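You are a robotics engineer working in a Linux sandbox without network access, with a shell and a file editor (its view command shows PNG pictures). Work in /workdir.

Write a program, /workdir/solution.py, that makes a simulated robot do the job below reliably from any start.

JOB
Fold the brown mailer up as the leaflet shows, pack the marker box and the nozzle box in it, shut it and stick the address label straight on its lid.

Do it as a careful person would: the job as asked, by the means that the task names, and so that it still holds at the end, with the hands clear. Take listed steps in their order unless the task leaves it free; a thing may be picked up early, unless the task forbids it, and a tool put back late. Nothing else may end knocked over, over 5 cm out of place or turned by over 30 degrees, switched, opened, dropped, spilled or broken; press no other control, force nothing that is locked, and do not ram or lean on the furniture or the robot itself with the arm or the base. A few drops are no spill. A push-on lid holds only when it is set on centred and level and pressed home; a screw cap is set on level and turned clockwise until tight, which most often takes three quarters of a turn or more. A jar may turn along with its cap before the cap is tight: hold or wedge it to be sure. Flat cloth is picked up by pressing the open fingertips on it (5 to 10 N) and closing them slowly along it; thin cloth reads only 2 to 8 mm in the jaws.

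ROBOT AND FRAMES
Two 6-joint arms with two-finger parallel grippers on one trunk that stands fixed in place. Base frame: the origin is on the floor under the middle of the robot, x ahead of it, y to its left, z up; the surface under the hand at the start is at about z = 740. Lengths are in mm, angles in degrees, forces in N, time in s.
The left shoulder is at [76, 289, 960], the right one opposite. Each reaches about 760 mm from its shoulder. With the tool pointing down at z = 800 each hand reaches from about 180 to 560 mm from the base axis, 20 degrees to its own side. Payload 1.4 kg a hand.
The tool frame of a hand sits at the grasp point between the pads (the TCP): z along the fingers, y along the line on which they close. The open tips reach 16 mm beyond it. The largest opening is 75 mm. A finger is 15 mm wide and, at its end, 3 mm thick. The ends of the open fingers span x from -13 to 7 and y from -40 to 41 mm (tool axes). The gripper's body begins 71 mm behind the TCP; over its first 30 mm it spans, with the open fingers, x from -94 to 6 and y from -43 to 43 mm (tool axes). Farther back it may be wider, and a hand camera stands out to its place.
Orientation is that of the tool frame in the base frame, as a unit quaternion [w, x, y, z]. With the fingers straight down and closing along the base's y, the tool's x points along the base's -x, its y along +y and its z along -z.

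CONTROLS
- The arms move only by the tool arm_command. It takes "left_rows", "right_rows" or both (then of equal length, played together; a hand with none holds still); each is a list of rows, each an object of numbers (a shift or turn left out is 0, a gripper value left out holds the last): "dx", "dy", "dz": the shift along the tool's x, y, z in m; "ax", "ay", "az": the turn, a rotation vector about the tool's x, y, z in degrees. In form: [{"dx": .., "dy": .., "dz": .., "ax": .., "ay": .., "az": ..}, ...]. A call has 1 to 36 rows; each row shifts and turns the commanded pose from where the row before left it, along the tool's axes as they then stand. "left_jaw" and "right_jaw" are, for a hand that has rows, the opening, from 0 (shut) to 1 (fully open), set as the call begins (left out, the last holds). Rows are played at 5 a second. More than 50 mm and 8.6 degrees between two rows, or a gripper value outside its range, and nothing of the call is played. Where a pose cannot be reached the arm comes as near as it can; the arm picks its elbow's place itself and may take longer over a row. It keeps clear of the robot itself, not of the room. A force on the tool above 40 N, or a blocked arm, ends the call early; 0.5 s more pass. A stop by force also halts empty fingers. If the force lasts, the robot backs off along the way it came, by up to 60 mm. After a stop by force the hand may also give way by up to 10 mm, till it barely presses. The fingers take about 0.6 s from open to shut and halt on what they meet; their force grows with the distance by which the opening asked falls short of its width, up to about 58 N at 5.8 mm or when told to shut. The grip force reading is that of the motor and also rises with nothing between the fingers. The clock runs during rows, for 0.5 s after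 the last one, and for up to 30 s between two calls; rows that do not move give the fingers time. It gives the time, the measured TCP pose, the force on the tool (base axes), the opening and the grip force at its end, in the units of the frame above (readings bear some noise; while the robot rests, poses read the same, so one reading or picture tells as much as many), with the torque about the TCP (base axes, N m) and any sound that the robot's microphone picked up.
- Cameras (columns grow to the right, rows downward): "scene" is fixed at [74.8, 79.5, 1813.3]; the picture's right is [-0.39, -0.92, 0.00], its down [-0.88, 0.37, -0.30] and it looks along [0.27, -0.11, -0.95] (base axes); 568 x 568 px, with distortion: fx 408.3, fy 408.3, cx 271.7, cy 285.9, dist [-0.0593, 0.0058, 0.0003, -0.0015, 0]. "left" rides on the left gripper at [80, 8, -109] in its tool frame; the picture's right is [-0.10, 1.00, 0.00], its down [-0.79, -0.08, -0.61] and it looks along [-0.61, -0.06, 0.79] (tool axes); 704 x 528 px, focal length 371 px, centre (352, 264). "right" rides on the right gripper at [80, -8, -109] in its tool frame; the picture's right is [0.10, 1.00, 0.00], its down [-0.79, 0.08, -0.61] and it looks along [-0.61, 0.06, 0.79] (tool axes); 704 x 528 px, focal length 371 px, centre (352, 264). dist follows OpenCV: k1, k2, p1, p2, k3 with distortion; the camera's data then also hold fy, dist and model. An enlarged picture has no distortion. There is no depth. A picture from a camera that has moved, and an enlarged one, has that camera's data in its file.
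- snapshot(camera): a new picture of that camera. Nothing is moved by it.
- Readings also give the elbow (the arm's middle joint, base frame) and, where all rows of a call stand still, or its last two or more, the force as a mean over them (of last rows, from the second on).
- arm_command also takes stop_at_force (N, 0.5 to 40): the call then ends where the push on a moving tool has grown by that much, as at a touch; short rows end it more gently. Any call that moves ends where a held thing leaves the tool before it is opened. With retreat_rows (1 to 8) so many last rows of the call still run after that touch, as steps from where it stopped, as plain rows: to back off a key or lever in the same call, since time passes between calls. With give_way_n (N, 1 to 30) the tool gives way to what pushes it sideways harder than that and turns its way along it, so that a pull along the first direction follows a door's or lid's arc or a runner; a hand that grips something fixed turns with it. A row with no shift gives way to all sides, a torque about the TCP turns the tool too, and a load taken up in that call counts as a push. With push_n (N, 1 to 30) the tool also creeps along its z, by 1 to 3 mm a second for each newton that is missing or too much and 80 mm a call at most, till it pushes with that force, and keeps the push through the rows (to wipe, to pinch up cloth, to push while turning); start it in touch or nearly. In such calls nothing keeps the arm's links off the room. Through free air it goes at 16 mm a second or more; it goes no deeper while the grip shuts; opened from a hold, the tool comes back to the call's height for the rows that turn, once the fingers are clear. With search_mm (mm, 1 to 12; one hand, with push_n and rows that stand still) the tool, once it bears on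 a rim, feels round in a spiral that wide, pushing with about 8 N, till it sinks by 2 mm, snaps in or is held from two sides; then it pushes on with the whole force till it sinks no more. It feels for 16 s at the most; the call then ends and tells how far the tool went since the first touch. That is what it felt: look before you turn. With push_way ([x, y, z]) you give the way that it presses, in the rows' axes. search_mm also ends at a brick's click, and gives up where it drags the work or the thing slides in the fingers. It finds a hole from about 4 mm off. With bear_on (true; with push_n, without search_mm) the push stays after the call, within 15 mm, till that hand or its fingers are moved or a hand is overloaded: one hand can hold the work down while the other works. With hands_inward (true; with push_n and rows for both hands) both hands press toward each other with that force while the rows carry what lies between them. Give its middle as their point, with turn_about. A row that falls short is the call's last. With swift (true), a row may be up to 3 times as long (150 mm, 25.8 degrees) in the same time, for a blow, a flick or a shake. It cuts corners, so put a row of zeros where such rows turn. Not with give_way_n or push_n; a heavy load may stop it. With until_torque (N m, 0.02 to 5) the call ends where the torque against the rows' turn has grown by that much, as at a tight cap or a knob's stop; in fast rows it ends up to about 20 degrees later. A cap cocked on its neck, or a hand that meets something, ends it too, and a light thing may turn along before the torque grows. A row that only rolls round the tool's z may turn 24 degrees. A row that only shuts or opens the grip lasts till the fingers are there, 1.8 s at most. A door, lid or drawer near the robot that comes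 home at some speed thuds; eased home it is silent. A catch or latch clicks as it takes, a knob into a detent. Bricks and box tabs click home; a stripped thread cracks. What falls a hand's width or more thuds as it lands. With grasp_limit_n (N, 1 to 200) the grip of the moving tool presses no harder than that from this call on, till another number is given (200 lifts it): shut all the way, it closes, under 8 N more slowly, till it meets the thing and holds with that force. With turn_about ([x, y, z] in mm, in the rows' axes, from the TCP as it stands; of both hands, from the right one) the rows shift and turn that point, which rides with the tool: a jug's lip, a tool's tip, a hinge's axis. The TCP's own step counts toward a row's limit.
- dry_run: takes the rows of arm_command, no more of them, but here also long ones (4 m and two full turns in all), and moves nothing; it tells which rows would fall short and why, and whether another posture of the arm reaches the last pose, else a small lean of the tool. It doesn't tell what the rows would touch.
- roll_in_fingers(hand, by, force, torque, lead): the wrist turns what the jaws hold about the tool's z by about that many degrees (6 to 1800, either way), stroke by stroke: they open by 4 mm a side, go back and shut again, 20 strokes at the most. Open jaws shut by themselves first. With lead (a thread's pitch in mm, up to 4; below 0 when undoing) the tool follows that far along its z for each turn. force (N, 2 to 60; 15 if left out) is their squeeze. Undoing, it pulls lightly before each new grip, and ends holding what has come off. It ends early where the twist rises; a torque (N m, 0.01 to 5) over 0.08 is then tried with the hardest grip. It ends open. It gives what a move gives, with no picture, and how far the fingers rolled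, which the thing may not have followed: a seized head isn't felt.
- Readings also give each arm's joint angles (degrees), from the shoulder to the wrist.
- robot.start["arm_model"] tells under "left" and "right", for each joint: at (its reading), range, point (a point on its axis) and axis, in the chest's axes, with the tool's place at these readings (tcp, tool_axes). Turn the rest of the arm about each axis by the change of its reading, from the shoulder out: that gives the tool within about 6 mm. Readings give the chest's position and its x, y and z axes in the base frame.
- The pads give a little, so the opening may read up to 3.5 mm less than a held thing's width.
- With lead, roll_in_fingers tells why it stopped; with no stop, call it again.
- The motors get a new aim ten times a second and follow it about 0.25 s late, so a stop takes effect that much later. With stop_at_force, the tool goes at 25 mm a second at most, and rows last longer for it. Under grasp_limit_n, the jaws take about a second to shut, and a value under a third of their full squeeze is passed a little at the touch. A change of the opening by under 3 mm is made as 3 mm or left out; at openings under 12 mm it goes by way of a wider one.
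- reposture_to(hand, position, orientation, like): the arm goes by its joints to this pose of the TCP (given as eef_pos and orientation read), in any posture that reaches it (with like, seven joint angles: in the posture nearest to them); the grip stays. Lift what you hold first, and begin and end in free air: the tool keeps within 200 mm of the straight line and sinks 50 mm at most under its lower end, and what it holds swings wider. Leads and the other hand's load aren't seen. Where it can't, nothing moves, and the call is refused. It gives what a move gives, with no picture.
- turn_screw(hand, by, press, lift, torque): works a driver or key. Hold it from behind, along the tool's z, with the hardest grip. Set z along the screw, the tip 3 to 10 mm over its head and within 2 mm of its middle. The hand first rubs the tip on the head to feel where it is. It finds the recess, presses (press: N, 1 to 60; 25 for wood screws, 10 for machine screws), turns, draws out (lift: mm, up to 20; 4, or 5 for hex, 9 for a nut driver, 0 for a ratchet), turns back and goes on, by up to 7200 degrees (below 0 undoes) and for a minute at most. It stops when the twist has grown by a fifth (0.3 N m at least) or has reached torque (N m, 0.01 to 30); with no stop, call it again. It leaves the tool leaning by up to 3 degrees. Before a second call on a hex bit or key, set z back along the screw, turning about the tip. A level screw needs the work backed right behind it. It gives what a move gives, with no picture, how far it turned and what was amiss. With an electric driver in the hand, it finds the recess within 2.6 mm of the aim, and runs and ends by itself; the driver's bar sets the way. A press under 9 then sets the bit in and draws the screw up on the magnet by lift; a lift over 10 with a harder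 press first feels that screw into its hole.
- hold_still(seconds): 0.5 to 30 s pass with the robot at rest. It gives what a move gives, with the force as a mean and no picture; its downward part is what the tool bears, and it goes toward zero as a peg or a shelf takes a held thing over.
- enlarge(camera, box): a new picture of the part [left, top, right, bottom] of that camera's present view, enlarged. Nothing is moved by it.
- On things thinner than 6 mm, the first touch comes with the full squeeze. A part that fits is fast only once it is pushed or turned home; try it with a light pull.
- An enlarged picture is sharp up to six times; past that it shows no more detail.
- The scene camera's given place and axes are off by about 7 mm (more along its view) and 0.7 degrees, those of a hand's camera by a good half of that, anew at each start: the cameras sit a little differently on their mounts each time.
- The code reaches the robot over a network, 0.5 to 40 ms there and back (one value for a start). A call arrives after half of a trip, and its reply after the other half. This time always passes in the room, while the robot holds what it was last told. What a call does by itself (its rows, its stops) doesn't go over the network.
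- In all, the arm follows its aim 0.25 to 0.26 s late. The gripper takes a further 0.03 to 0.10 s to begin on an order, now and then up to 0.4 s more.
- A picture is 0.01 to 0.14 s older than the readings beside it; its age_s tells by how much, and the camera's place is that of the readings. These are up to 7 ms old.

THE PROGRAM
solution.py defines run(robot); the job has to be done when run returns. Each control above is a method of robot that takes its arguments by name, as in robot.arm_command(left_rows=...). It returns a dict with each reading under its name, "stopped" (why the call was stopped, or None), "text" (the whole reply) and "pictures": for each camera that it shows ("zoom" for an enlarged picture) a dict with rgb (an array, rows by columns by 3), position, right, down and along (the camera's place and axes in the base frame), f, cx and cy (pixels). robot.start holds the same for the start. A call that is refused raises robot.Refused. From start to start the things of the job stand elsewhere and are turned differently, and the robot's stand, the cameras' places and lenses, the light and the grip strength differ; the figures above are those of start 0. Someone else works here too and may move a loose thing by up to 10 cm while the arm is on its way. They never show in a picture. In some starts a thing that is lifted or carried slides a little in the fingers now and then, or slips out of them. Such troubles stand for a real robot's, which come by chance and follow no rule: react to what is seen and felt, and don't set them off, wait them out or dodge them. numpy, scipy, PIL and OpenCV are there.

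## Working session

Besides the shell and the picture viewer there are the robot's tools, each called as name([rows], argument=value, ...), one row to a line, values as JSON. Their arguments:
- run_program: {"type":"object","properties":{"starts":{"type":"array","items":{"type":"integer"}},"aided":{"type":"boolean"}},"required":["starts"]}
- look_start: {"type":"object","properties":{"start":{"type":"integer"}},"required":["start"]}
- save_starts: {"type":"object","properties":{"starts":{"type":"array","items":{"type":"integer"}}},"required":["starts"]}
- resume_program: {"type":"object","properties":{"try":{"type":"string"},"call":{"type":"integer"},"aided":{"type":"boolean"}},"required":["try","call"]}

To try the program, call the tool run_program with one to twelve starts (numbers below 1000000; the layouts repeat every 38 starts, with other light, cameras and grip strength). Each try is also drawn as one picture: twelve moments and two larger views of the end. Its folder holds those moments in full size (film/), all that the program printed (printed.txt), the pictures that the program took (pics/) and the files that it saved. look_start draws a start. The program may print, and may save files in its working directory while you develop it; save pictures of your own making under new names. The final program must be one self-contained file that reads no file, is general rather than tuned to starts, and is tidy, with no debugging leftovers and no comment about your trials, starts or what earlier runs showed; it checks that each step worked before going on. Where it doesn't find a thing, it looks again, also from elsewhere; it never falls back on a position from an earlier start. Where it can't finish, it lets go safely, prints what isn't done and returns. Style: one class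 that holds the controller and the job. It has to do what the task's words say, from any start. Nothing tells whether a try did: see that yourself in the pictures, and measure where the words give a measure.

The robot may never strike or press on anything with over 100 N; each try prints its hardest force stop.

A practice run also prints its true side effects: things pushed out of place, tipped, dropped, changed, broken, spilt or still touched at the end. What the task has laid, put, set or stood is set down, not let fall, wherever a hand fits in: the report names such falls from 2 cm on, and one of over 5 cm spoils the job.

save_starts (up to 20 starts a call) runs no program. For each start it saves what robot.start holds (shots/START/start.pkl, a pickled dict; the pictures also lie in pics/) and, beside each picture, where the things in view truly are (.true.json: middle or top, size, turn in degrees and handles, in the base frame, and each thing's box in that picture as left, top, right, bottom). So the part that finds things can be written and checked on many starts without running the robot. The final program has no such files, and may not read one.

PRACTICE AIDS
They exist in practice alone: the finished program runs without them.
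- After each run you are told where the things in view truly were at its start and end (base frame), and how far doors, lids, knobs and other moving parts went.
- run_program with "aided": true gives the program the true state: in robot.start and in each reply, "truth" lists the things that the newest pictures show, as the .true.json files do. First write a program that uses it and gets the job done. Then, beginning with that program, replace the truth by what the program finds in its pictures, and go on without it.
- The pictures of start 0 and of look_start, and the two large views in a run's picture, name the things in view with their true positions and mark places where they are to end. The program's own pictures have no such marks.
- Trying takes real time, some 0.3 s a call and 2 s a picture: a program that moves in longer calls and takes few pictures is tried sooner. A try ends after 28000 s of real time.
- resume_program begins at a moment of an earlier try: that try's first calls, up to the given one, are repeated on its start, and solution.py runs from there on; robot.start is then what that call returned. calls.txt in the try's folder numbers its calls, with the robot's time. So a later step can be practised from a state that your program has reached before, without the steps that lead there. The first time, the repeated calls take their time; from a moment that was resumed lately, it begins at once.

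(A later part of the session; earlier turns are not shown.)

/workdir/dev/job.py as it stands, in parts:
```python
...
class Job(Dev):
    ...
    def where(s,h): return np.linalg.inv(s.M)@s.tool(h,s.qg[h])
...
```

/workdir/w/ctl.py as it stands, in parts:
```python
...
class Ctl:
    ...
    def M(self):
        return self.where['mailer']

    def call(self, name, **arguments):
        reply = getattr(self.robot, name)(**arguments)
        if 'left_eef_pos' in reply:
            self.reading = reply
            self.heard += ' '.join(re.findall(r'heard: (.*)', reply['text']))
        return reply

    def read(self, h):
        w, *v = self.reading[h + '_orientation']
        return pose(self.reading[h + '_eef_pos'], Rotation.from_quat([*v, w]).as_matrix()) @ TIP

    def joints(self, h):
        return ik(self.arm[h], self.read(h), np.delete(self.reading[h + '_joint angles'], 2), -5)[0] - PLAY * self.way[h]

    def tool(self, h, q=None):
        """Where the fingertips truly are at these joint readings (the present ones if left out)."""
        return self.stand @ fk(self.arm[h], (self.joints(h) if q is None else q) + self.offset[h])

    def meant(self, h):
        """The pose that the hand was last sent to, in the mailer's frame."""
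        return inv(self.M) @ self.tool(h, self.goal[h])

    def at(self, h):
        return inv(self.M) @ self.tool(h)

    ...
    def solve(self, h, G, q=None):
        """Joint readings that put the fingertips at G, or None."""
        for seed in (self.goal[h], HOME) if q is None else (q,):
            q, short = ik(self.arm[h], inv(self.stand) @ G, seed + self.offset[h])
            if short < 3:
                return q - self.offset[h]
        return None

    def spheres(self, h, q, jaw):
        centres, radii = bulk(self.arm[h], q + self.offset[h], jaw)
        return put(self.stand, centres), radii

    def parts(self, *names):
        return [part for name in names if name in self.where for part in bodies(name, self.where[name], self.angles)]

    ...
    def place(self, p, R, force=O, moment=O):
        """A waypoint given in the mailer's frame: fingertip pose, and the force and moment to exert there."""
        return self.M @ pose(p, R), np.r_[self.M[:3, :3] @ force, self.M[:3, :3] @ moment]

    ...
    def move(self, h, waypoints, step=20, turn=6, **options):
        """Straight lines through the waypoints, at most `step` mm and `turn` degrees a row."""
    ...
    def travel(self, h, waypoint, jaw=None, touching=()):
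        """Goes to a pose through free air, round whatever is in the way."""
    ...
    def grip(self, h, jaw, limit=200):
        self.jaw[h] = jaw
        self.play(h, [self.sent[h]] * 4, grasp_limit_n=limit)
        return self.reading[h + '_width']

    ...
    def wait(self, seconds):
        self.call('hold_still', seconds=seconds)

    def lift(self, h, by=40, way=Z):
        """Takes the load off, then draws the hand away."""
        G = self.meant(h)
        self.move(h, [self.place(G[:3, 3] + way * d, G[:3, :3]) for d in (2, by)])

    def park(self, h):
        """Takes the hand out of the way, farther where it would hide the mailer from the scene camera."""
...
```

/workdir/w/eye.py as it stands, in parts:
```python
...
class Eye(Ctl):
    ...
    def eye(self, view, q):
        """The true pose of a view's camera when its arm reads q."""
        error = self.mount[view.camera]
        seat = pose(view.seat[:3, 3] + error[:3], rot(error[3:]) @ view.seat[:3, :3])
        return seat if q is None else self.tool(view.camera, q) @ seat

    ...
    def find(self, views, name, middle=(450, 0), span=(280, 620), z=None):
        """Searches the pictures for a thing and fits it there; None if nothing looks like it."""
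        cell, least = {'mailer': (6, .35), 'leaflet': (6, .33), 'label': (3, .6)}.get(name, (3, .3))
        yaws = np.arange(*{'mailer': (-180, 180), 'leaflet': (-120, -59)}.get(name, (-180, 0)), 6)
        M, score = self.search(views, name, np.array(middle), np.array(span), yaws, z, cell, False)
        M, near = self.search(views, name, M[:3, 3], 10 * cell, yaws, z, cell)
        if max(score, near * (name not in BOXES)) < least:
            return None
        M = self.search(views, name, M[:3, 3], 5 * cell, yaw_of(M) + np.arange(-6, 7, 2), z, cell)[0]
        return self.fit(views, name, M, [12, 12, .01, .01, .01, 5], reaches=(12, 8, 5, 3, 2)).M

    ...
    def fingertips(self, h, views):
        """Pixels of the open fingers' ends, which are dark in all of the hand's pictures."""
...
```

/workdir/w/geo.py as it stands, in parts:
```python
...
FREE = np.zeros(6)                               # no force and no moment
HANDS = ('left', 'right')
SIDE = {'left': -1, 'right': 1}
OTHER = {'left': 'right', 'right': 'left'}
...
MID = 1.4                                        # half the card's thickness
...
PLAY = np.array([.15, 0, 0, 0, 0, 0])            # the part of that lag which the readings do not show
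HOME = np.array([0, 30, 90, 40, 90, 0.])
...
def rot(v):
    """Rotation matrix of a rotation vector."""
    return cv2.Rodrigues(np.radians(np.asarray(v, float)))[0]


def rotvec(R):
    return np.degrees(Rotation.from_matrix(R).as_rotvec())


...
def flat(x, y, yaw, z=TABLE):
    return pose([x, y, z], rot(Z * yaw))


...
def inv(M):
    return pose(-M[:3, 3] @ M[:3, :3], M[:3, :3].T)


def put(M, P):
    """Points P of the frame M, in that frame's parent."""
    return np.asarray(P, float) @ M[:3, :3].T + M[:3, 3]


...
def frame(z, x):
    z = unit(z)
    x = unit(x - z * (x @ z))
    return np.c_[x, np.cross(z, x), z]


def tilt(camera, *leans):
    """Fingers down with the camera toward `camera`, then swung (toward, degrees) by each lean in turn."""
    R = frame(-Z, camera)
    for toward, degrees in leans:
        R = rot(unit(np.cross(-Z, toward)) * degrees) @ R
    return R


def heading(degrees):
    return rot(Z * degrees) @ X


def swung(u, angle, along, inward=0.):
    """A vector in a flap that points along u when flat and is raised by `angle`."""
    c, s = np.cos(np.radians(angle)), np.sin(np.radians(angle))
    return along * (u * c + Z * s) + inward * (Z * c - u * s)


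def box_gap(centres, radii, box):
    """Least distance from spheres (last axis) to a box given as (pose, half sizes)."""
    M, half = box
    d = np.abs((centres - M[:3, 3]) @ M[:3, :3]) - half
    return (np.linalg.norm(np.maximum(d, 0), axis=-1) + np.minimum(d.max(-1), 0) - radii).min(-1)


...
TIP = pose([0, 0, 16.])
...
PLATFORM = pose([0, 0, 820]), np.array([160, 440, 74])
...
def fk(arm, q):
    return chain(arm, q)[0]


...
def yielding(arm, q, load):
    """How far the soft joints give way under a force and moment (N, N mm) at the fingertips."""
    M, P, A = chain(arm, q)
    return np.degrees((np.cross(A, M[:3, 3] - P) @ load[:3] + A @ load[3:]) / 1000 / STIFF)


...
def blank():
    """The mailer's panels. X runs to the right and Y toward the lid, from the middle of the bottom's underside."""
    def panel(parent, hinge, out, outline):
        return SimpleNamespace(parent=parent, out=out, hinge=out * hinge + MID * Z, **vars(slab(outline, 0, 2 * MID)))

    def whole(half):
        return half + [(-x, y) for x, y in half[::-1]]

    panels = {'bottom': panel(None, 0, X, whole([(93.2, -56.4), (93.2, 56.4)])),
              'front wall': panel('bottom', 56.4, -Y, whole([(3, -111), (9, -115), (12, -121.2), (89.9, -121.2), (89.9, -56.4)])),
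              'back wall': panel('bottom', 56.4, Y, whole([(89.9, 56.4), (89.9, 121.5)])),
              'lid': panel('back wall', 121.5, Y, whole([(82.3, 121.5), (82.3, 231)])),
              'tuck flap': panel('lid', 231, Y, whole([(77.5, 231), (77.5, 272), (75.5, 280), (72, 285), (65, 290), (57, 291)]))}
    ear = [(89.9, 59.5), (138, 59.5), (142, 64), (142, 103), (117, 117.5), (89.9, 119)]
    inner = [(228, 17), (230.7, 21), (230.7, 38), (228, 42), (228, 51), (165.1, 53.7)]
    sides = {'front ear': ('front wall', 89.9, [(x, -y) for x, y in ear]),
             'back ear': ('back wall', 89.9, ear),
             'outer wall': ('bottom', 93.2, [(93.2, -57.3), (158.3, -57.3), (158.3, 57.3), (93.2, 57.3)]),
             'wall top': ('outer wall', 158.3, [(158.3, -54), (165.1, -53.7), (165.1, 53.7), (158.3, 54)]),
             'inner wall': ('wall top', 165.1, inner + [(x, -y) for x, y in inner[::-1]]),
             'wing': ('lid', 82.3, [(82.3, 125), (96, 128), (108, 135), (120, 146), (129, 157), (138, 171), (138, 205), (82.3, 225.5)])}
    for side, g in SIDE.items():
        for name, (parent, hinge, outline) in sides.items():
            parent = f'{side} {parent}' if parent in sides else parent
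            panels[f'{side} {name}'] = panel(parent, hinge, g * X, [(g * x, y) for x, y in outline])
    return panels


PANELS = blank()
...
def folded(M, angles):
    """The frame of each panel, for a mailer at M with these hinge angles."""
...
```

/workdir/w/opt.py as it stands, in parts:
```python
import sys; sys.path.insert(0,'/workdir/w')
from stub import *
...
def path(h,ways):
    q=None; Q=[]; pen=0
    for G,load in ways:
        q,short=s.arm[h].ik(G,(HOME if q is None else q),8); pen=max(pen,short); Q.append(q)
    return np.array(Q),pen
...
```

```bash
cd /workdir && sed -i "s/.get(name, (3, .3))/.get(name, (3, .22))/" w/eye.py && cat > w/ops.py <<'E'
from eye import *


class Ops(Eye):
    # ---- handling the mailer

    def finger(self, p, R, toward, jaw, force=O):
        """A waypoint that puts the pad of the finger on the side `toward` at p."""
        back = -np.sign(R[:, 1] @ toward) * R[:, 1] * jaw / 2
        return self.place(p + back, R, force, np.cross(-back, force))

    def verify(self):
        """Looks again with the hands close to the mailer, and gives up the move if the mailer has gone."""
        if self.look() > 20:
            raise RuntimeError('the mailer has moved')

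    def hold(self, h, p, jaw=75, lean=35, force=18, turn=0):
        """Presses the mailer down at p with both fingertips."""
        out = heading(turn * SIDE[h]) * SIDE[h]
        R, p = tilt(out, (-out, lean)), np.array([*p, 0.])[:3]
        self.travel(h, self.place(p + 35 * Z, R), jaw)
        self.verify()
        self.move(h, [self.place(p + 12 * Z, R)])
        self.settle(h, 2)
        self.move(h, [self.place(p + 5 * Z, R), self.place(p + 4 * Z, R, -force * Z)], 12)

    def bear(self, h, G, press=0, high=0):
        """Sends a hand that holds the mailer to G, raised by `high` or pressing the mailer down."""
        self.move(h, [self.place(G[:3, 3] + high * Z, G[:3, :3], -press * Z)], 8)

    def slide(self, M, height=0):
        """Slides the mailer to M under two fingertips, pushing on for as long as they lag."""
        h = 'left' if self.M[1, 3] + M[1, 3] > 0 else 'right'
        self.hold(h, (0, -5, height), 75, 24, 9, -65)
        held, pressed, push = self.meant(h), self.at(h), np.r_[-9 * Z, O]
        self.where['mailer'] = M
        for _ in range(6):
            self.move(h, [(M @ held, push.copy())], 10, 3)
            lag, turn = (M @ pressed - self.tool(h))[:2, 3], rotvec(M[:3, :3] @ pressed[:3, :3] @ self.tool(h)[:3, :3].T)[2]
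            if np.linalg.norm(lag) < 3 and abs(turn) < 1:
                break
            push[[0, 1, 5]] = np.clip(push[[0, 1, 5]] + np.r_[.14 * lag, 80 * turn], [-8, -8, -500], [8, 8, 500])
        self.bear(h, held, 9)
        self.lift(h)

    def peel(self, h, name, along, length, camera, holder, push=8, pull=3, side=0, lean=10, jaw=42):
        """Raises a flat flap by the friction of one pad on its edge, far enough for it to stay off the table."""
        u, top = PANELS[name].out, 44
        hinge = PANELS[name].hinge * [1, 1, 0] + along + (6 * np.sin(np.radians(side)) - 1) * Z

        def way(a, inward=0, up=0, out=0, high=0, leaning=None):
            R = tilt(camera, (-camera, side), (-u, lean + max(0, (leaning or a) - 12) * .55))
            G = self.finger(hinge + swung(u, a, length + out) + high * Z, R, u, jaw)[0]
            return G, self.place(O, R, swung(u, a, -inward, up))[1]

        self.travel(h, way(0, out=8, high=30), jaw)
        self.hold(OTHER[h], *holder)
        self.verify()
        self.move(h, [way(0, out=5, high=7)], 6)
        self.settle(h)
        self.move(h, [way(0, 0, -1.5, 4), way(0, 0, -3, 4)], 3)
        self.move(h, [way(0, 4, -3), way(0, push, -3)], 5)
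        self.move(h, [way(a, push * (1 - max(0, a - 20) / 80), pull * min(1, (a + 2) / 14)) for a in (0, 1, 2, 4, 7, 10, 14, 18, 24, 30, top)], 3)
        self.wait(4)
        self.move(h, [way(top * .7, 4, 1, leaning=top), way(top * .45, leaning=top), way(top * .45, out=15, leaning=top),
                      way(top * .45, out=15, high=35, leaning=top)], 8)
        self.angles[name] = 18.

    def fold(self, h, name, along, length, camera, holder, side, force):
        """Pushes a raised flap over as far as it goes, so that it springs back to about upright."""
        u, rest, top = PANELS[name].out, np.clip(self.angles[name], 12, 70), 145
        hinge = PANELS[name].hinge + along

        def way(a, inward=0, up=0, off=O):
            p = hinge + swung(u, a, length) + swung(u, max(a, 65), -13, -4)
            p[2] = max(p[2], 2.5 + 6 * np.sin(np.radians(side)))
            return self.place(p + off, tilt(camera, (-camera, side), (-u, np.interp(a, (30, 90), (20, 30)))), swung(u, a, -inward, up))

        self.travel(h, way(rest, off=28 * u + 30 * Z), 0)
        if holder:
            self.hold(OTHER[h], *holder)
        self.verify()
        self.move(h, [way(rest, off=12 * u)], 8)
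        self.settle(h, 1.5)
        self.move(h, [way(rest), way(rest, 3 * (rest < 40))] +
                  [way(a, np.interp(a, (20, 60), (force, 0)), .8 * force) for a in np.arange(rest + 4, 60, 8)], 5)
        for a in np.linspace(72, top, 6):
            self.move(h, [way(a, 0, force)], 6)
            force = np.clip(force + .15 * (self.meant(h) - self.at(h))[:3, 3] @ swung(u, a, 0, 1), 1, 12)
        self.wait(8)
        self.move(h, [way(top - 75 * t, 0, force * (1 - t)) for t in (.2, .4, .6, .8, 1)] + [way(top - 75, off=8 * u + 40 * Z)], 10)
        self.angles[name] = 83.

    def front_wall(self):
        if self.angles['front wall'] < 9:
            self.peel('right', 'front wall', 40 * X, 64.8, X, ((25, 30), 30, 40, 25, 35))
            self.lift('left')
        self.fold('right', 'front wall', 68 * X, 64.8, X, ((-15, 28), 40, 40, 20, 20), 25, 4.5)

    def back_ear(self, h):
        name, holder = f'{h} back ear', ((0, 45), 75, 25, 22)
        if self.angles[name] < 9:
            self.peel(h, name, 82 * Y, 52.1, -Y, holder, 7.5, 2, 10, 16, 28)
            holder = None
        self.fold(h, name, 84 * Y, 52.1, -Y, holder, 12, 2.5)

    def front_ear(self, h):
        """Pinches an ear of the upright front wall from above and twists it in."""
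        g, name = SIDE[h], f'{h} front ear'
        rest = np.clip(self.angles[name], 0, 70)
        skew = max(0, 20 - rest)

        def way(ear, wall=86, high=0, skew=0):
            up = swung(-Y, wall, 1)
            p = np.array([g * 89.9, -56.4, MID]) + up * (38 + high) + rot(up * g * ear) @ X * g * 28
            return self.place(p, frame(-up, rot(up * g * (ear + skew)) @ X * -g))

        self.hold(OTHER[h], (-g * 165, 5), force=15)
        self.travel(h, way(rest, self.angles['front wall'], 50, skew), 32)
        self.verify()
        self.move(h, [way(rest, self.angles['front wall'], 0, skew)], 10)
        self.settle(h, 1.5)
        self.pinch(h, name, 25)
        self.move(h, [way(a) for a in np.linspace(rest + skew, 150, 14)], turn=5)
        self.wait(8)
        self.move(h, [way(a) for a in (135, 120, 105, 90, 85)])
        self.grip(h, 25)
        self.move(h, [way(85, high=55)])
        self.angles[name] = 85.

    def pinch(self, h, name, limit=200, least=1.):
        if self.grip(h, 0, limit) < least:
            raise RuntimeError(f'the {h} hand missed the {name}')

    def swing(self):
        """Turns the back wall up by its right ear. Tells if it now stands upright in the hand; else it is let spring back."""
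        h, name, rest = 'right', 'right back ear', np.clip(self.angles['back wall'], 0, 88)
        slant = -min(rest, 42)
        top = min(90, 48 - slant)

        def way(b, press=0, high=0):
            F = folded(np.eye(4), {'back wall': b, name: self.angles[name]})[name]
            z, x = F[:3, :3] @ heading(-slant) * -1, F[:3, :3] @ rot(Z * -slant) @ -Y
            p = put(F, [89.9 + 22, 56.4 + 26, MID]) - z * high
            return self.place(p, frame(z, x), -press * Z, X * press * (56.6 + p[1]))

        self.travel(h, way(rest, high=55), 26)
        self.verify()
        self.move(h, [way(rest)], 10)
        self.settle(h, 1.5)
        self.pinch(h, name)
        self.move(h, [way(b, min(3, .2 * (b - rest)) if rest < 5 else 2 * (b - rest) / (top - rest)) for b in np.linspace(rest, top, 10)[1:]], turn=3)
        self.angles['back wall'] = top
        if top > 86:
            return True
        self.wait(8)
        self.angles['back wall'] = end = max(rest, .65 * (top - 13))
        self.move(h, [way(b, 2 * (b - end) / (top - end)) for b in np.linspace(top, end, 5)[1:]], turn=4)
        self.grip(h, 26)
        self.move(h, [way(end, high=55)])
        return False

    def back_wall(self):
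        """Creases the back wall, in strokes that the wrist can make, till it stays well up."""
        self.hold('left', (-30, -10), 50, 30, 15)
        for _ in range(5):
            if self.angles['back wall'] < 39:
                self.swing()
                self.park('right')
                self.look('back wall')

    def carry(self, h, M):
        """Sets the mailer, which the hand holds, down at M."""
        held = self.meant(h)
        self.bear(h, held, high=8)
        self.where['mailer'] = M
        self.bear(h, held, high=8)
        self.bear(h, held, 2)

    def astride(self, h, z, press=0):
        """A waypoint with the fingers on both sides of a rolled wall, and the palm on its top when z is low."""
        R = tilt(-Y, (Y, 46))
        return self.place(90 * SIDE[h] * X + 28 * Y + z * Z, R, -press * Z, np.cross(R @ [6, 0, -87], -press * Z))

    def roll(self, h, high, jaw=50):
        """Raises a side wall, rolls it over the ears and presses its tabs home, while the other hand holds the mailer."""
        g = OTHER[h]
        u, held = SIDE[h] * X, self.meant(g)
        hinge = 93.2 * u + MID * Z

        def way(p, lean, force=O, jaw=jaw, side=38, y=6):
            return self.finger(p + y * Y, tilt(-Y, (Y, side), (-u, lean)), -u, jaw, force)

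        def rising(a, force=1.5, off=O, jaw=jaw):
            lean = np.interp(a, (10, 60), (30, 20))
            p = hinge + swung(u, a, 135) + swung(u, max(a, 85 - lean), -np.interp(a, (20, 90), (17, 28)), -4)
            return way(p + off, lean, swung(u, a, 0, force), jaw, np.interp(a, (10, 70), (8, 38)), np.interp(a, (15, 60), (20, 6)))

        self.travel(h, rising(9, 0, 20 * u + 35 * Z, 0), 0)
        self.bear(g, held, high=high)
        self.move(h, [rising(9, 0, 15 * u, 0)], 8)
        self.settle(h, 1.5)
        self.move(h, [rising(9, 0, jaw=0), rising(18, 1, jaw=0)], 6)
        self.bear(g, held, 8)
        self.move(h, [rising(a, jaw=0) for a in np.linspace(24, 60, 6)], 8)
        for width in np.linspace(14, jaw, 3):
            self.jaw[h] = width
            self.move(h, [rising(60, jaw=width)] * 2, 8)
        self.move(h, [rising(a) for a in (70, 80, 90)], 8)
        top = hinge + 65 * Z - 3 * u
        self.move(h, [way(top + swung(u, a, 42, -4), 20, swung(u, a, 0, 3)) for a in (105, 130, 155, 180)] +
                  [way(hinge - 45 * u + z * Z, lean, -3 * Z, side=side, y=y) for z, lean, side, y in ((50, 12, 40, 10), (36, 6, 43, 16), (26, 3, 46, 22))], 8)
        self.jaw[h] = 13
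        self.move(h, [self.astride(h, 26)] * 2, 4, grasp_limit_n=200)
        self.heard = ''
        for press in (14, 18, 22):
            self.move(h, [self.astride(h, 16, 3), self.astride(h, 14, press)], 5)
            self.grip(h, 0, 35)
            self.grip(h, 17)
            if self.heard.count('click') >= 2:
                break
        self.move(h, [self.astride(h, 20)], 8)
        if 'click' not in self.heard:
            raise RuntimeError(f'the {h} wall did not click home')
        self.angles.update({f'{h} {name}': 90. for name in ('outer wall', 'wall top', 'inner wall', 'front ear', 'back ear')})
        self.angles.update({'front wall': 90., 'back wall': 90.})
E
cat > w/stub.py <<'E'
import sys,runpy,time; sys.path.insert(0,'/workdir/w')
from dev import *
from ctl import *
class Stub:
    class Refused(Exception): pass
    def __init__(s,k):
        s.start=pickle.load(open(f'/workdir/shots/{k}/start.pkl','rb')); s.r=dict(s.start); s.job=None
    def sync(s,j):
        s.job=j; s.q=dict(j.goal); s.report(); j.reading=s.r
    def report(s):
        s.r=dict(s.r); s.r['text']='time\nheard: click, click'; s.r['stopped']=None
        for h in HANDS:
            F=fk(s.job.arm[h],s.q[h]+PLAY*s.job.way[h])@inv(TIP); s.r[h+'_eef_pos']=F[:3,3]; s.r[h+'_orientation']=np.roll(Rotation.from_matrix(F[:3,:3]).as_quat(),1); s.r[h+'_joint angles']=np.insert(s.q[h],2,0)
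        return s.r
    def arm_command(s,**k):
        j=s.job
        for h in HANDS:
            if h+'_jaw' in k: s.r[h+'_width']=max(getattr(s,'width',2.3),75*k[h+'_jaw'])
            for w in k.get(h+'_rows',[]):
                assert np.linalg.norm([w['dx'],w['dy'],w['dz']])<=.05 and np.linalg.norm([w['ax'],w['ay'],w['az']])<=8.6
            if h+'_rows' in k: s.q[h]=j.goal[h]
        return s.report()
    def hold_still(s,**k): return s.r
    def reposture_to(s,**k): return s.r
class Ghost:
    """mixin: no pictures; records least clearances"""
    def look(s,*a): return 0
    def settle(s,*a): pass
    def follow(s,h,path,**k):
        q=np.array([p[0] for p in path]); C,R=s.spheres(h,q,s.jaw[h]); g=OTHER[h]; D,S=s.spheres(g,s.goal[g],s.jaw[g])
        low={'arms':(np.linalg.norm(C[...,None,:]-D,axis=-1)-S-R[:,None]).min(),'plat':box_gap(C,R,PLATFORM).min()}
        for n in s.where:
            if n in('feeder','leaflet','board'): low[n]=min(box_gap(C,R,(F@b.centre,b.half)).min() for F,b in s.parts(n))
        low['palm']=min(box_gap(C[:,:13],R[:13],(F@b.centre,b.half)).min()+5 for F,b in s.parts('mailer'))
        qq=np.array([p[0]+yielding(s.arm[h],*p) for p in path]); C2,R2=s.spheres(h,qq,s.jaw[h]); low['cmd']=box_gap(C2,R2,PLATFORM).min()
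        rg=s.arm[h].range; low['joint']=5*min((qq-rg[:,0]).min(),(rg[:,1]-qq).min())
        f=sys._getframe(2)
        for n,v in low.items():
            if v<s.low.get(n,(1e9,))[0]: s.low[n]=(round(v),f.f_code.co_name,f.f_lineno,h[0])
        s.swept.append(put(inv(s.M),C.reshape(-1,3)).reshape(C.shape))
        if s.fast:
            s.goal[h],s.load[h]=path[-1]; s.sent[h]=s.goal[h]; s.robot.q[h]=s.goal[h]; s.reading=s.robot.report(); return
        return super().follow(h,path,**k)
    def play(s,h,p,**k):
        if not s.fast: return super().play(h,p,**k)
        s.robot.r[h+'_width']=max(getattr(s.robot,'width',2.3),s.jaw[h]); s.reading=s.robot.report()
    def route(s,h,end,jaw,touching=()):
        if not s.fast: return super().route(h,end,jaw,touching)
        s.goal[h]=end; return np.array([end,end])
def ghost(cls,k=35,fast=True):
    r=Stub(k); s=type('G',(Ghost,cls),{})(r); s.low={}; s.swept=[]; s.fast=fast; r.sync(s); return s
E
cat > /tmp/feas.py <<'E'
import sys; sys.path.insert(0,'/workdir/w')
from stub import *
from ops import *
def A(**k): return k
F={'front wall':83}; BE={**F,'left back ear':85,'right back ear':85}; FE={**BE,'left front ear':85,'right front ear':85}
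def rollL(s): s.swing(); s.roll('left',36)
def rollR(s): s.goal['left']=s.solve('left',s.astride('left',20)[0],HOME); s.jaw['left']=8; s.roll('right',28)
ST={'slide':({},lambda s:s.slide(s.M)),'fw':({},lambda s:s.front_wall()),'rbe':(F,lambda s:s.back_ear('right')),'lbe':(F,lambda s:s.back_ear('left')),'rfe':(BE,lambda s:s.front_ear('right')),'lfe':(BE,lambda s:s.front_ear('left')),
 'bw':(FE,lambda s:s.back_wall()),'rollL':({**FE,'back wall':41},rollL),'rollR':({**FE,'back wall':90,'left outer wall':90,'left wall top':90,'left inner wall':90},rollR)}
s=ghost(Ops); s.where['mailer']=flat(400,0,-90); [s.park(h) for h in HANDS]; G=dict(s.goal)
def test(st,x,y,yaw):
    s.goal=dict(G); s.load={h:FREE for h in HANDS}; s.jaw={h:75 for h in HANDS}; s.low={}; s.swept=[]; s.where={'mailer':flat(x,y,yaw)}; s.angles={**{n:0. for n in PANELS},**ST[st][0]}
    try: ST[st][1](s)
    except (RuntimeError,TypeError) as e: return '   x'
    n=min((k for k in s.low if k!='palm'),key=lambda k:s.low[k][0]); return '%3d%s'%(min(s.low[n][0],99),n[0])
if __name__=='__main__':
  for st in sys.argv[1:]:
    print(st,' y=',np.arange(-250,101,50),'for yaw -105 | -90 | -75')
    for x in (360,400,440,480):
        print(x,' | '.join(' '.join(test(st,x,y,yaw) for y in range(-250,101,50)) for yaw in(-105,-90,-75)),flush=True)
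E
(time python /tmp/feas.py slide fw rbe lbe rfe > /tmp/c1.txt &  python /tmp/feas.py lfe bw rollL rollR > /tmp/c2.txt; wait; cat /tmp/c1.txt /tmp/c2.txt)
```

```text
slide  y= [-250 -200 -150 -100  -50    0   50  100] for yaw -105 | -90 | -75
360  22c  23c  24c  25c  26c  27c  54c  53c |  32c  33c  34c  35c  36c  37c  36c  35c |  52c  52c  52c  53c  54c  55c  26c  25c
400  61c  61c  62c  63c  65c  66c  78c  81c |  71c  72c  72c  73c  74c  73c  74c  73c |  85c  84c  83c  81c  78c  74c  64c  63c
440  82c  81c  79c  76c  73c  68c  74c  77c |  82c  81c  79c  77c  73c  69c  74c  77c |  81c  80c  79c  77c  74c  69c  73c  76c
480  78c  77c  75c  72c  68c  62c  68c  72c |  77c  77c  75c  72c  68c  63c  68c  72c |  77c  76c  74c  72c  68c  64c  68c  72c
fw  y= [-250 -200 -150 -100  -50    0   50  100] for yaw -105 | -90 | -75
360    x    x    x    x -41p -41p -41p    x |    x    x    x    x -31p -31p -31p -31p |    x    x -14p -14p -14p -14p -14p -14p
400    x    x    x    x    x    x    x    x |    x    x    x    x   9p   9p   9p   9p |    x    x   9c  26p  26p  26p  26p  26p
440    x    x    x    x    x    x    x    x |    x    x    x    x    x  -2a   5a   1a |    x    x    x    x  36c  43a  41a  38a
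480    x    x    x    x    x    x    x    x |    x    x    x    x    x    x    x    x |    x    x    x    x    x  25c  24a  19a
rbe  y= [-250 -200 -150 -100  -50    0   50  100] for yaw -105 | -90 | -75
360    x    x  19a  19a  19a  19a  19a  19a |    x    x  19a  19a  19a  19a  19a  19a |    x  19a  19a  19a  19a  19a  19a  19a
400    x    x    x  19a  19a  19a  19a  19a |    x    x    x  19a  19a  19a  19a  19a |    x    x  19a  19a  19a  19a  19a  19a
440    x    x    x    x  19a  19a  19a  19a |    x    x    x    x  19a  19a  19a  19a |    x    x    x  19a  19a  19a    x    x
480    x    x    x    x    x    x  19a  19a |    x    x    x    x    x  19a  19a    x |    x    x    x    x    x    x    x    x
lbe  y= [-250 -200 -150 -100  -50    0   50  100] for yaw -105 | -90 | -75
360    x    x  19a  19a  19a  19a  19a  19a |  19a  19a  19a  19a  19a  19a  19a  19a |  19a  19a  19a  19a  19a  19a  19a  19a
400    x    x    x  19a  19a  19a  19a  19a |    x  19a  19a  19a  19a  19a  19a  19a |  19a  19a  19a  19a  19a  19a  19a  19a
440    x    x    x    x    x  19a  19a  19a |    x    x  19a  19a  19a  19a  19a    x |  19a  19a  19a  19a  19a  19a  19a    x
480    x    x    x    x    x    x    x    x |    x    x    x    x  19a  19a    x    x |    x  19a  19a  19a  19a    x    x    x
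rfe  y= [-250 -200 -150 -100  -50    0   50  100] for yaw -105 | -90 | -75
360  34p  34p  34p  34p    x    x    x    x |  54p  54p  54p  54p  54p  54p  40j    x |  50c  49c  48c  48c  48c  51c  54c  60c
400  47c  55c  61c  64c  31j    x    x    x |  62c  68c  72c  75c  77c  77p  63j  30j |  69c  74c  78c  81p  79p  75p  70p  62p
440  28c  44c  51c  56c  49j    x    x    x |  56c  62c  66c  70c  72c  72p  66p  50j |  65c  70c  74c  76p  74p  69p  63p  53p
480    x    x  36c  43c  47c  24j    x    x |  46c  54c  59c  63c  65c  65p  57p  31j |  59c  65c  69c  70p  66p  61p  52p    x
lfe  y= [-250 -200 -150 -100  -50    0   50  100] for yaw -105 | -90 | -75
360    x    x  59p  60c  54c  51c  48c  48c |    x    x    x    x  40j  54p  54p  54p |    x    x    x    x    x    x    x  34p
400    x    x  48p  62p  70p  75p  79p  81p |    x    x    x  30j  63j  77p  77c  75c |    x    x    x    x    x    x  31j  64c
440    x    x    x  53p  63p  69p  74p  76p |    x    x    x  50j  66p  72p  72c  70c |    x    x    x    x    x    x  49j  56c
480    x    x    x    x  52p  61p  66p  70p |    x    x    x  31j  57p  65p  65c  63c |    x    x    x    x    x  24j  47c  43c
bw  y= [-250 -200 -150 -100  -50    0   50  100] for yaw -105 | -90 | -75
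360  16c  31c  32c  32c  32c  32c  33c  33c |  40a  40a  40a  40a  39a  37a  38a  40a |  40a  40a  40a  40a  40a  40a    x    x
400    x  38c  40a  40a  40a  40a  40a  40a |    x  40a  40a  40a  40a  40a  38j    x |  33c  40a  40a  40a  28j    x    x    x
440    x    x  40a  40a  40a  40a  40a    x |    x  34c  40a  40a  20j    x    x    x |    x    x    x    x    x    x    x    x
480    x    x    x  39c  33j    x    x    x |    x    x    x    x    x    x    x    x |    x    x    x    x    x    x    x    x
rollL  y= [-250 -200 -150 -100  -50    0   50  100] for yaw -105 | -90 | -75
360    x    x    x    x    x    x    x    x |    x    x    x    x    x    x    x    x |    x    x    x    x    x    x    x    x
400    x    x    x    x    x    x    x    x |    x    x    x    x    x    x    x    x |    x    x    x    x    x    x    x    x
440    x    x    x    x    x    x    x    x |    x    x    x    x    x    x    x    x |    x    x    x    x    x    x    x    x
480    x    x    x    x    x    x    x    x |    x    x    x    x    x    x    x    x |    x    x    x    x    x    x    x    x
rollR  y= [-250 -200 -150 -100  -50    0   50  100] for yaw -105 | -90 | -75
360    x    x    x    x    x    x    x    x |    x    x    x    x    x    x    x    x |    x    x    x    x    x    x    x    x
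400    x    x    x    x    x    x    x    x |    x    x    x    x    x    x    x    x |    x    x    x    x    x    x    x    x
440    x    x    x    x    x    x    x    x |    x    x    x    x    x    x    x    x |    x    x    x    x    x    x    x    x
480    x    x    x    x    x    x    x    x |    x    x    x    x    x    x    x    x |    x    x    x    x    x    x    x    x
real	0m35.615s
user	0m34.992s
sys	0m0.232s
```

```bash
cd /workdir && cat > /tmp/e.py <<'E'
import sys; sys.path.insert(0,'/tmp')
from feas import *
import traceback
print(s.arm['left'].range.T)
def why(st,x,y,yaw):
    s.goal=dict(G); s.load={h:FREE for h in HANDS}; s.jaw={h:75 for h in HANDS}; s.low={}; s.swept=[]; s.where={'mailer':flat(x,y,yaw)}; s.angles={**{n:0. for n in PANELS},**ST[st][0]}
    try: ST[st][1](s); print(st,x,y,yaw,s.low)
    except Exception as e:
        tb=traceback.extract_tb(e.__traceback__); print(st,x,y,yaw,e,[(f.name,f.lineno) for f in tb[2:-1]],s.goal)
for a in (('fw',400,-100,-90),('fw',440,-50,-90),('fw',400,-200,-90),('fw',400,0,-105),('rbe',400,-200,-90),('rollL',400,-30,-90),('rollR',390,10,-90),('lfe',400,-150,-90)): why(*a)
E
python /tmp/e.py
```

```text
[[-148.  -88.    2.  -88.    2. -118.]
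 [ 173.  118.  175.   88.  178.  118.]]
fw 400 -100 -90 the left hand cannot reach [ 430. -125.  775.] [('front_wall', 96), ('peel', 57), ('hold', 21)] {'left': array([-15.7,   1.5, 110.9,  67.6,  90. , -50.7]), 'right': array([ 45.6,  18.7, 132.1,  22.2,  97.1, -44.8])}
fw 440 -50 -90 the left hand cannot reach [470. -75. 775.] [('front_wall', 96), ('peel', 57), ('hold', 21)] {'left': array([-15.7,   1.5, 110.9,  67.6,  90. , -50.7]), 'right': array([ 46.6,  29.3, 115.2,  28.6,  97.3, -43.8])}
fw 400 -200 -90 the left hand cannot reach [ 430. -225.  775.] [('front_wall', 96), ('peel', 57), ('hold', 21)] {'left': array([-15.7,   1.5, 110.9,  67.6,  90. , -50.7]), 'right': array([ 27.5,   7.7, 147.2,  16.2,  94.6, -62.9])}
fw 400 0 -105 the left hand cannot reach [423. -32. 775.] [('front_wall', 96), ('peel', 57), ('hold', 21)] {'left': array([-15.7,   1.5, 110.9,  67.6,  90. , -50.7]), 'right': array([ 58.8,  38.5,  99.1,  39.6,  99.6, -16.4])}
rbe 400 -200 -90 the left hand cannot reach [ 445. -200.  775.] [('back_ear', 103), ('peel', 57), ('hold', 21)] {'left': array([-15.7,   1.5, 110.9,  67.6,  90. , -50.7]), 'right': array([-11.5,  46. ,  85.3,  41.8,  72.5,  -9. ])}
rollL 400 -30 -90 the left wall did not click home [] {'left': array([ 41.9,  33.4, 124.2, -15.2, 118.7,  31.9]), 'right': array([ 32.1,  27.4, 136.9, -28.9, 109.7,  18.9])}
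rollR 390 10 -90 the right wall did not click home [] {'left': array([ 37.8,  29. , 133.5, -21.7, 116.2,  28.4]), 'right': array([ 40.5,  30.6, 129.9, -18.7, 117.9,  30.7])}
lfe 400 -150 -90 the left hand cannot reach [333. -32. 829.] [('front_ear', 119)] {'left': array([-15.7,   1.5, 110.9,  67.6,  90. , -50.7]), 'right': array([ -13.6,   38.7,  108.9,   41.8,   56.1, -106.4])}
```

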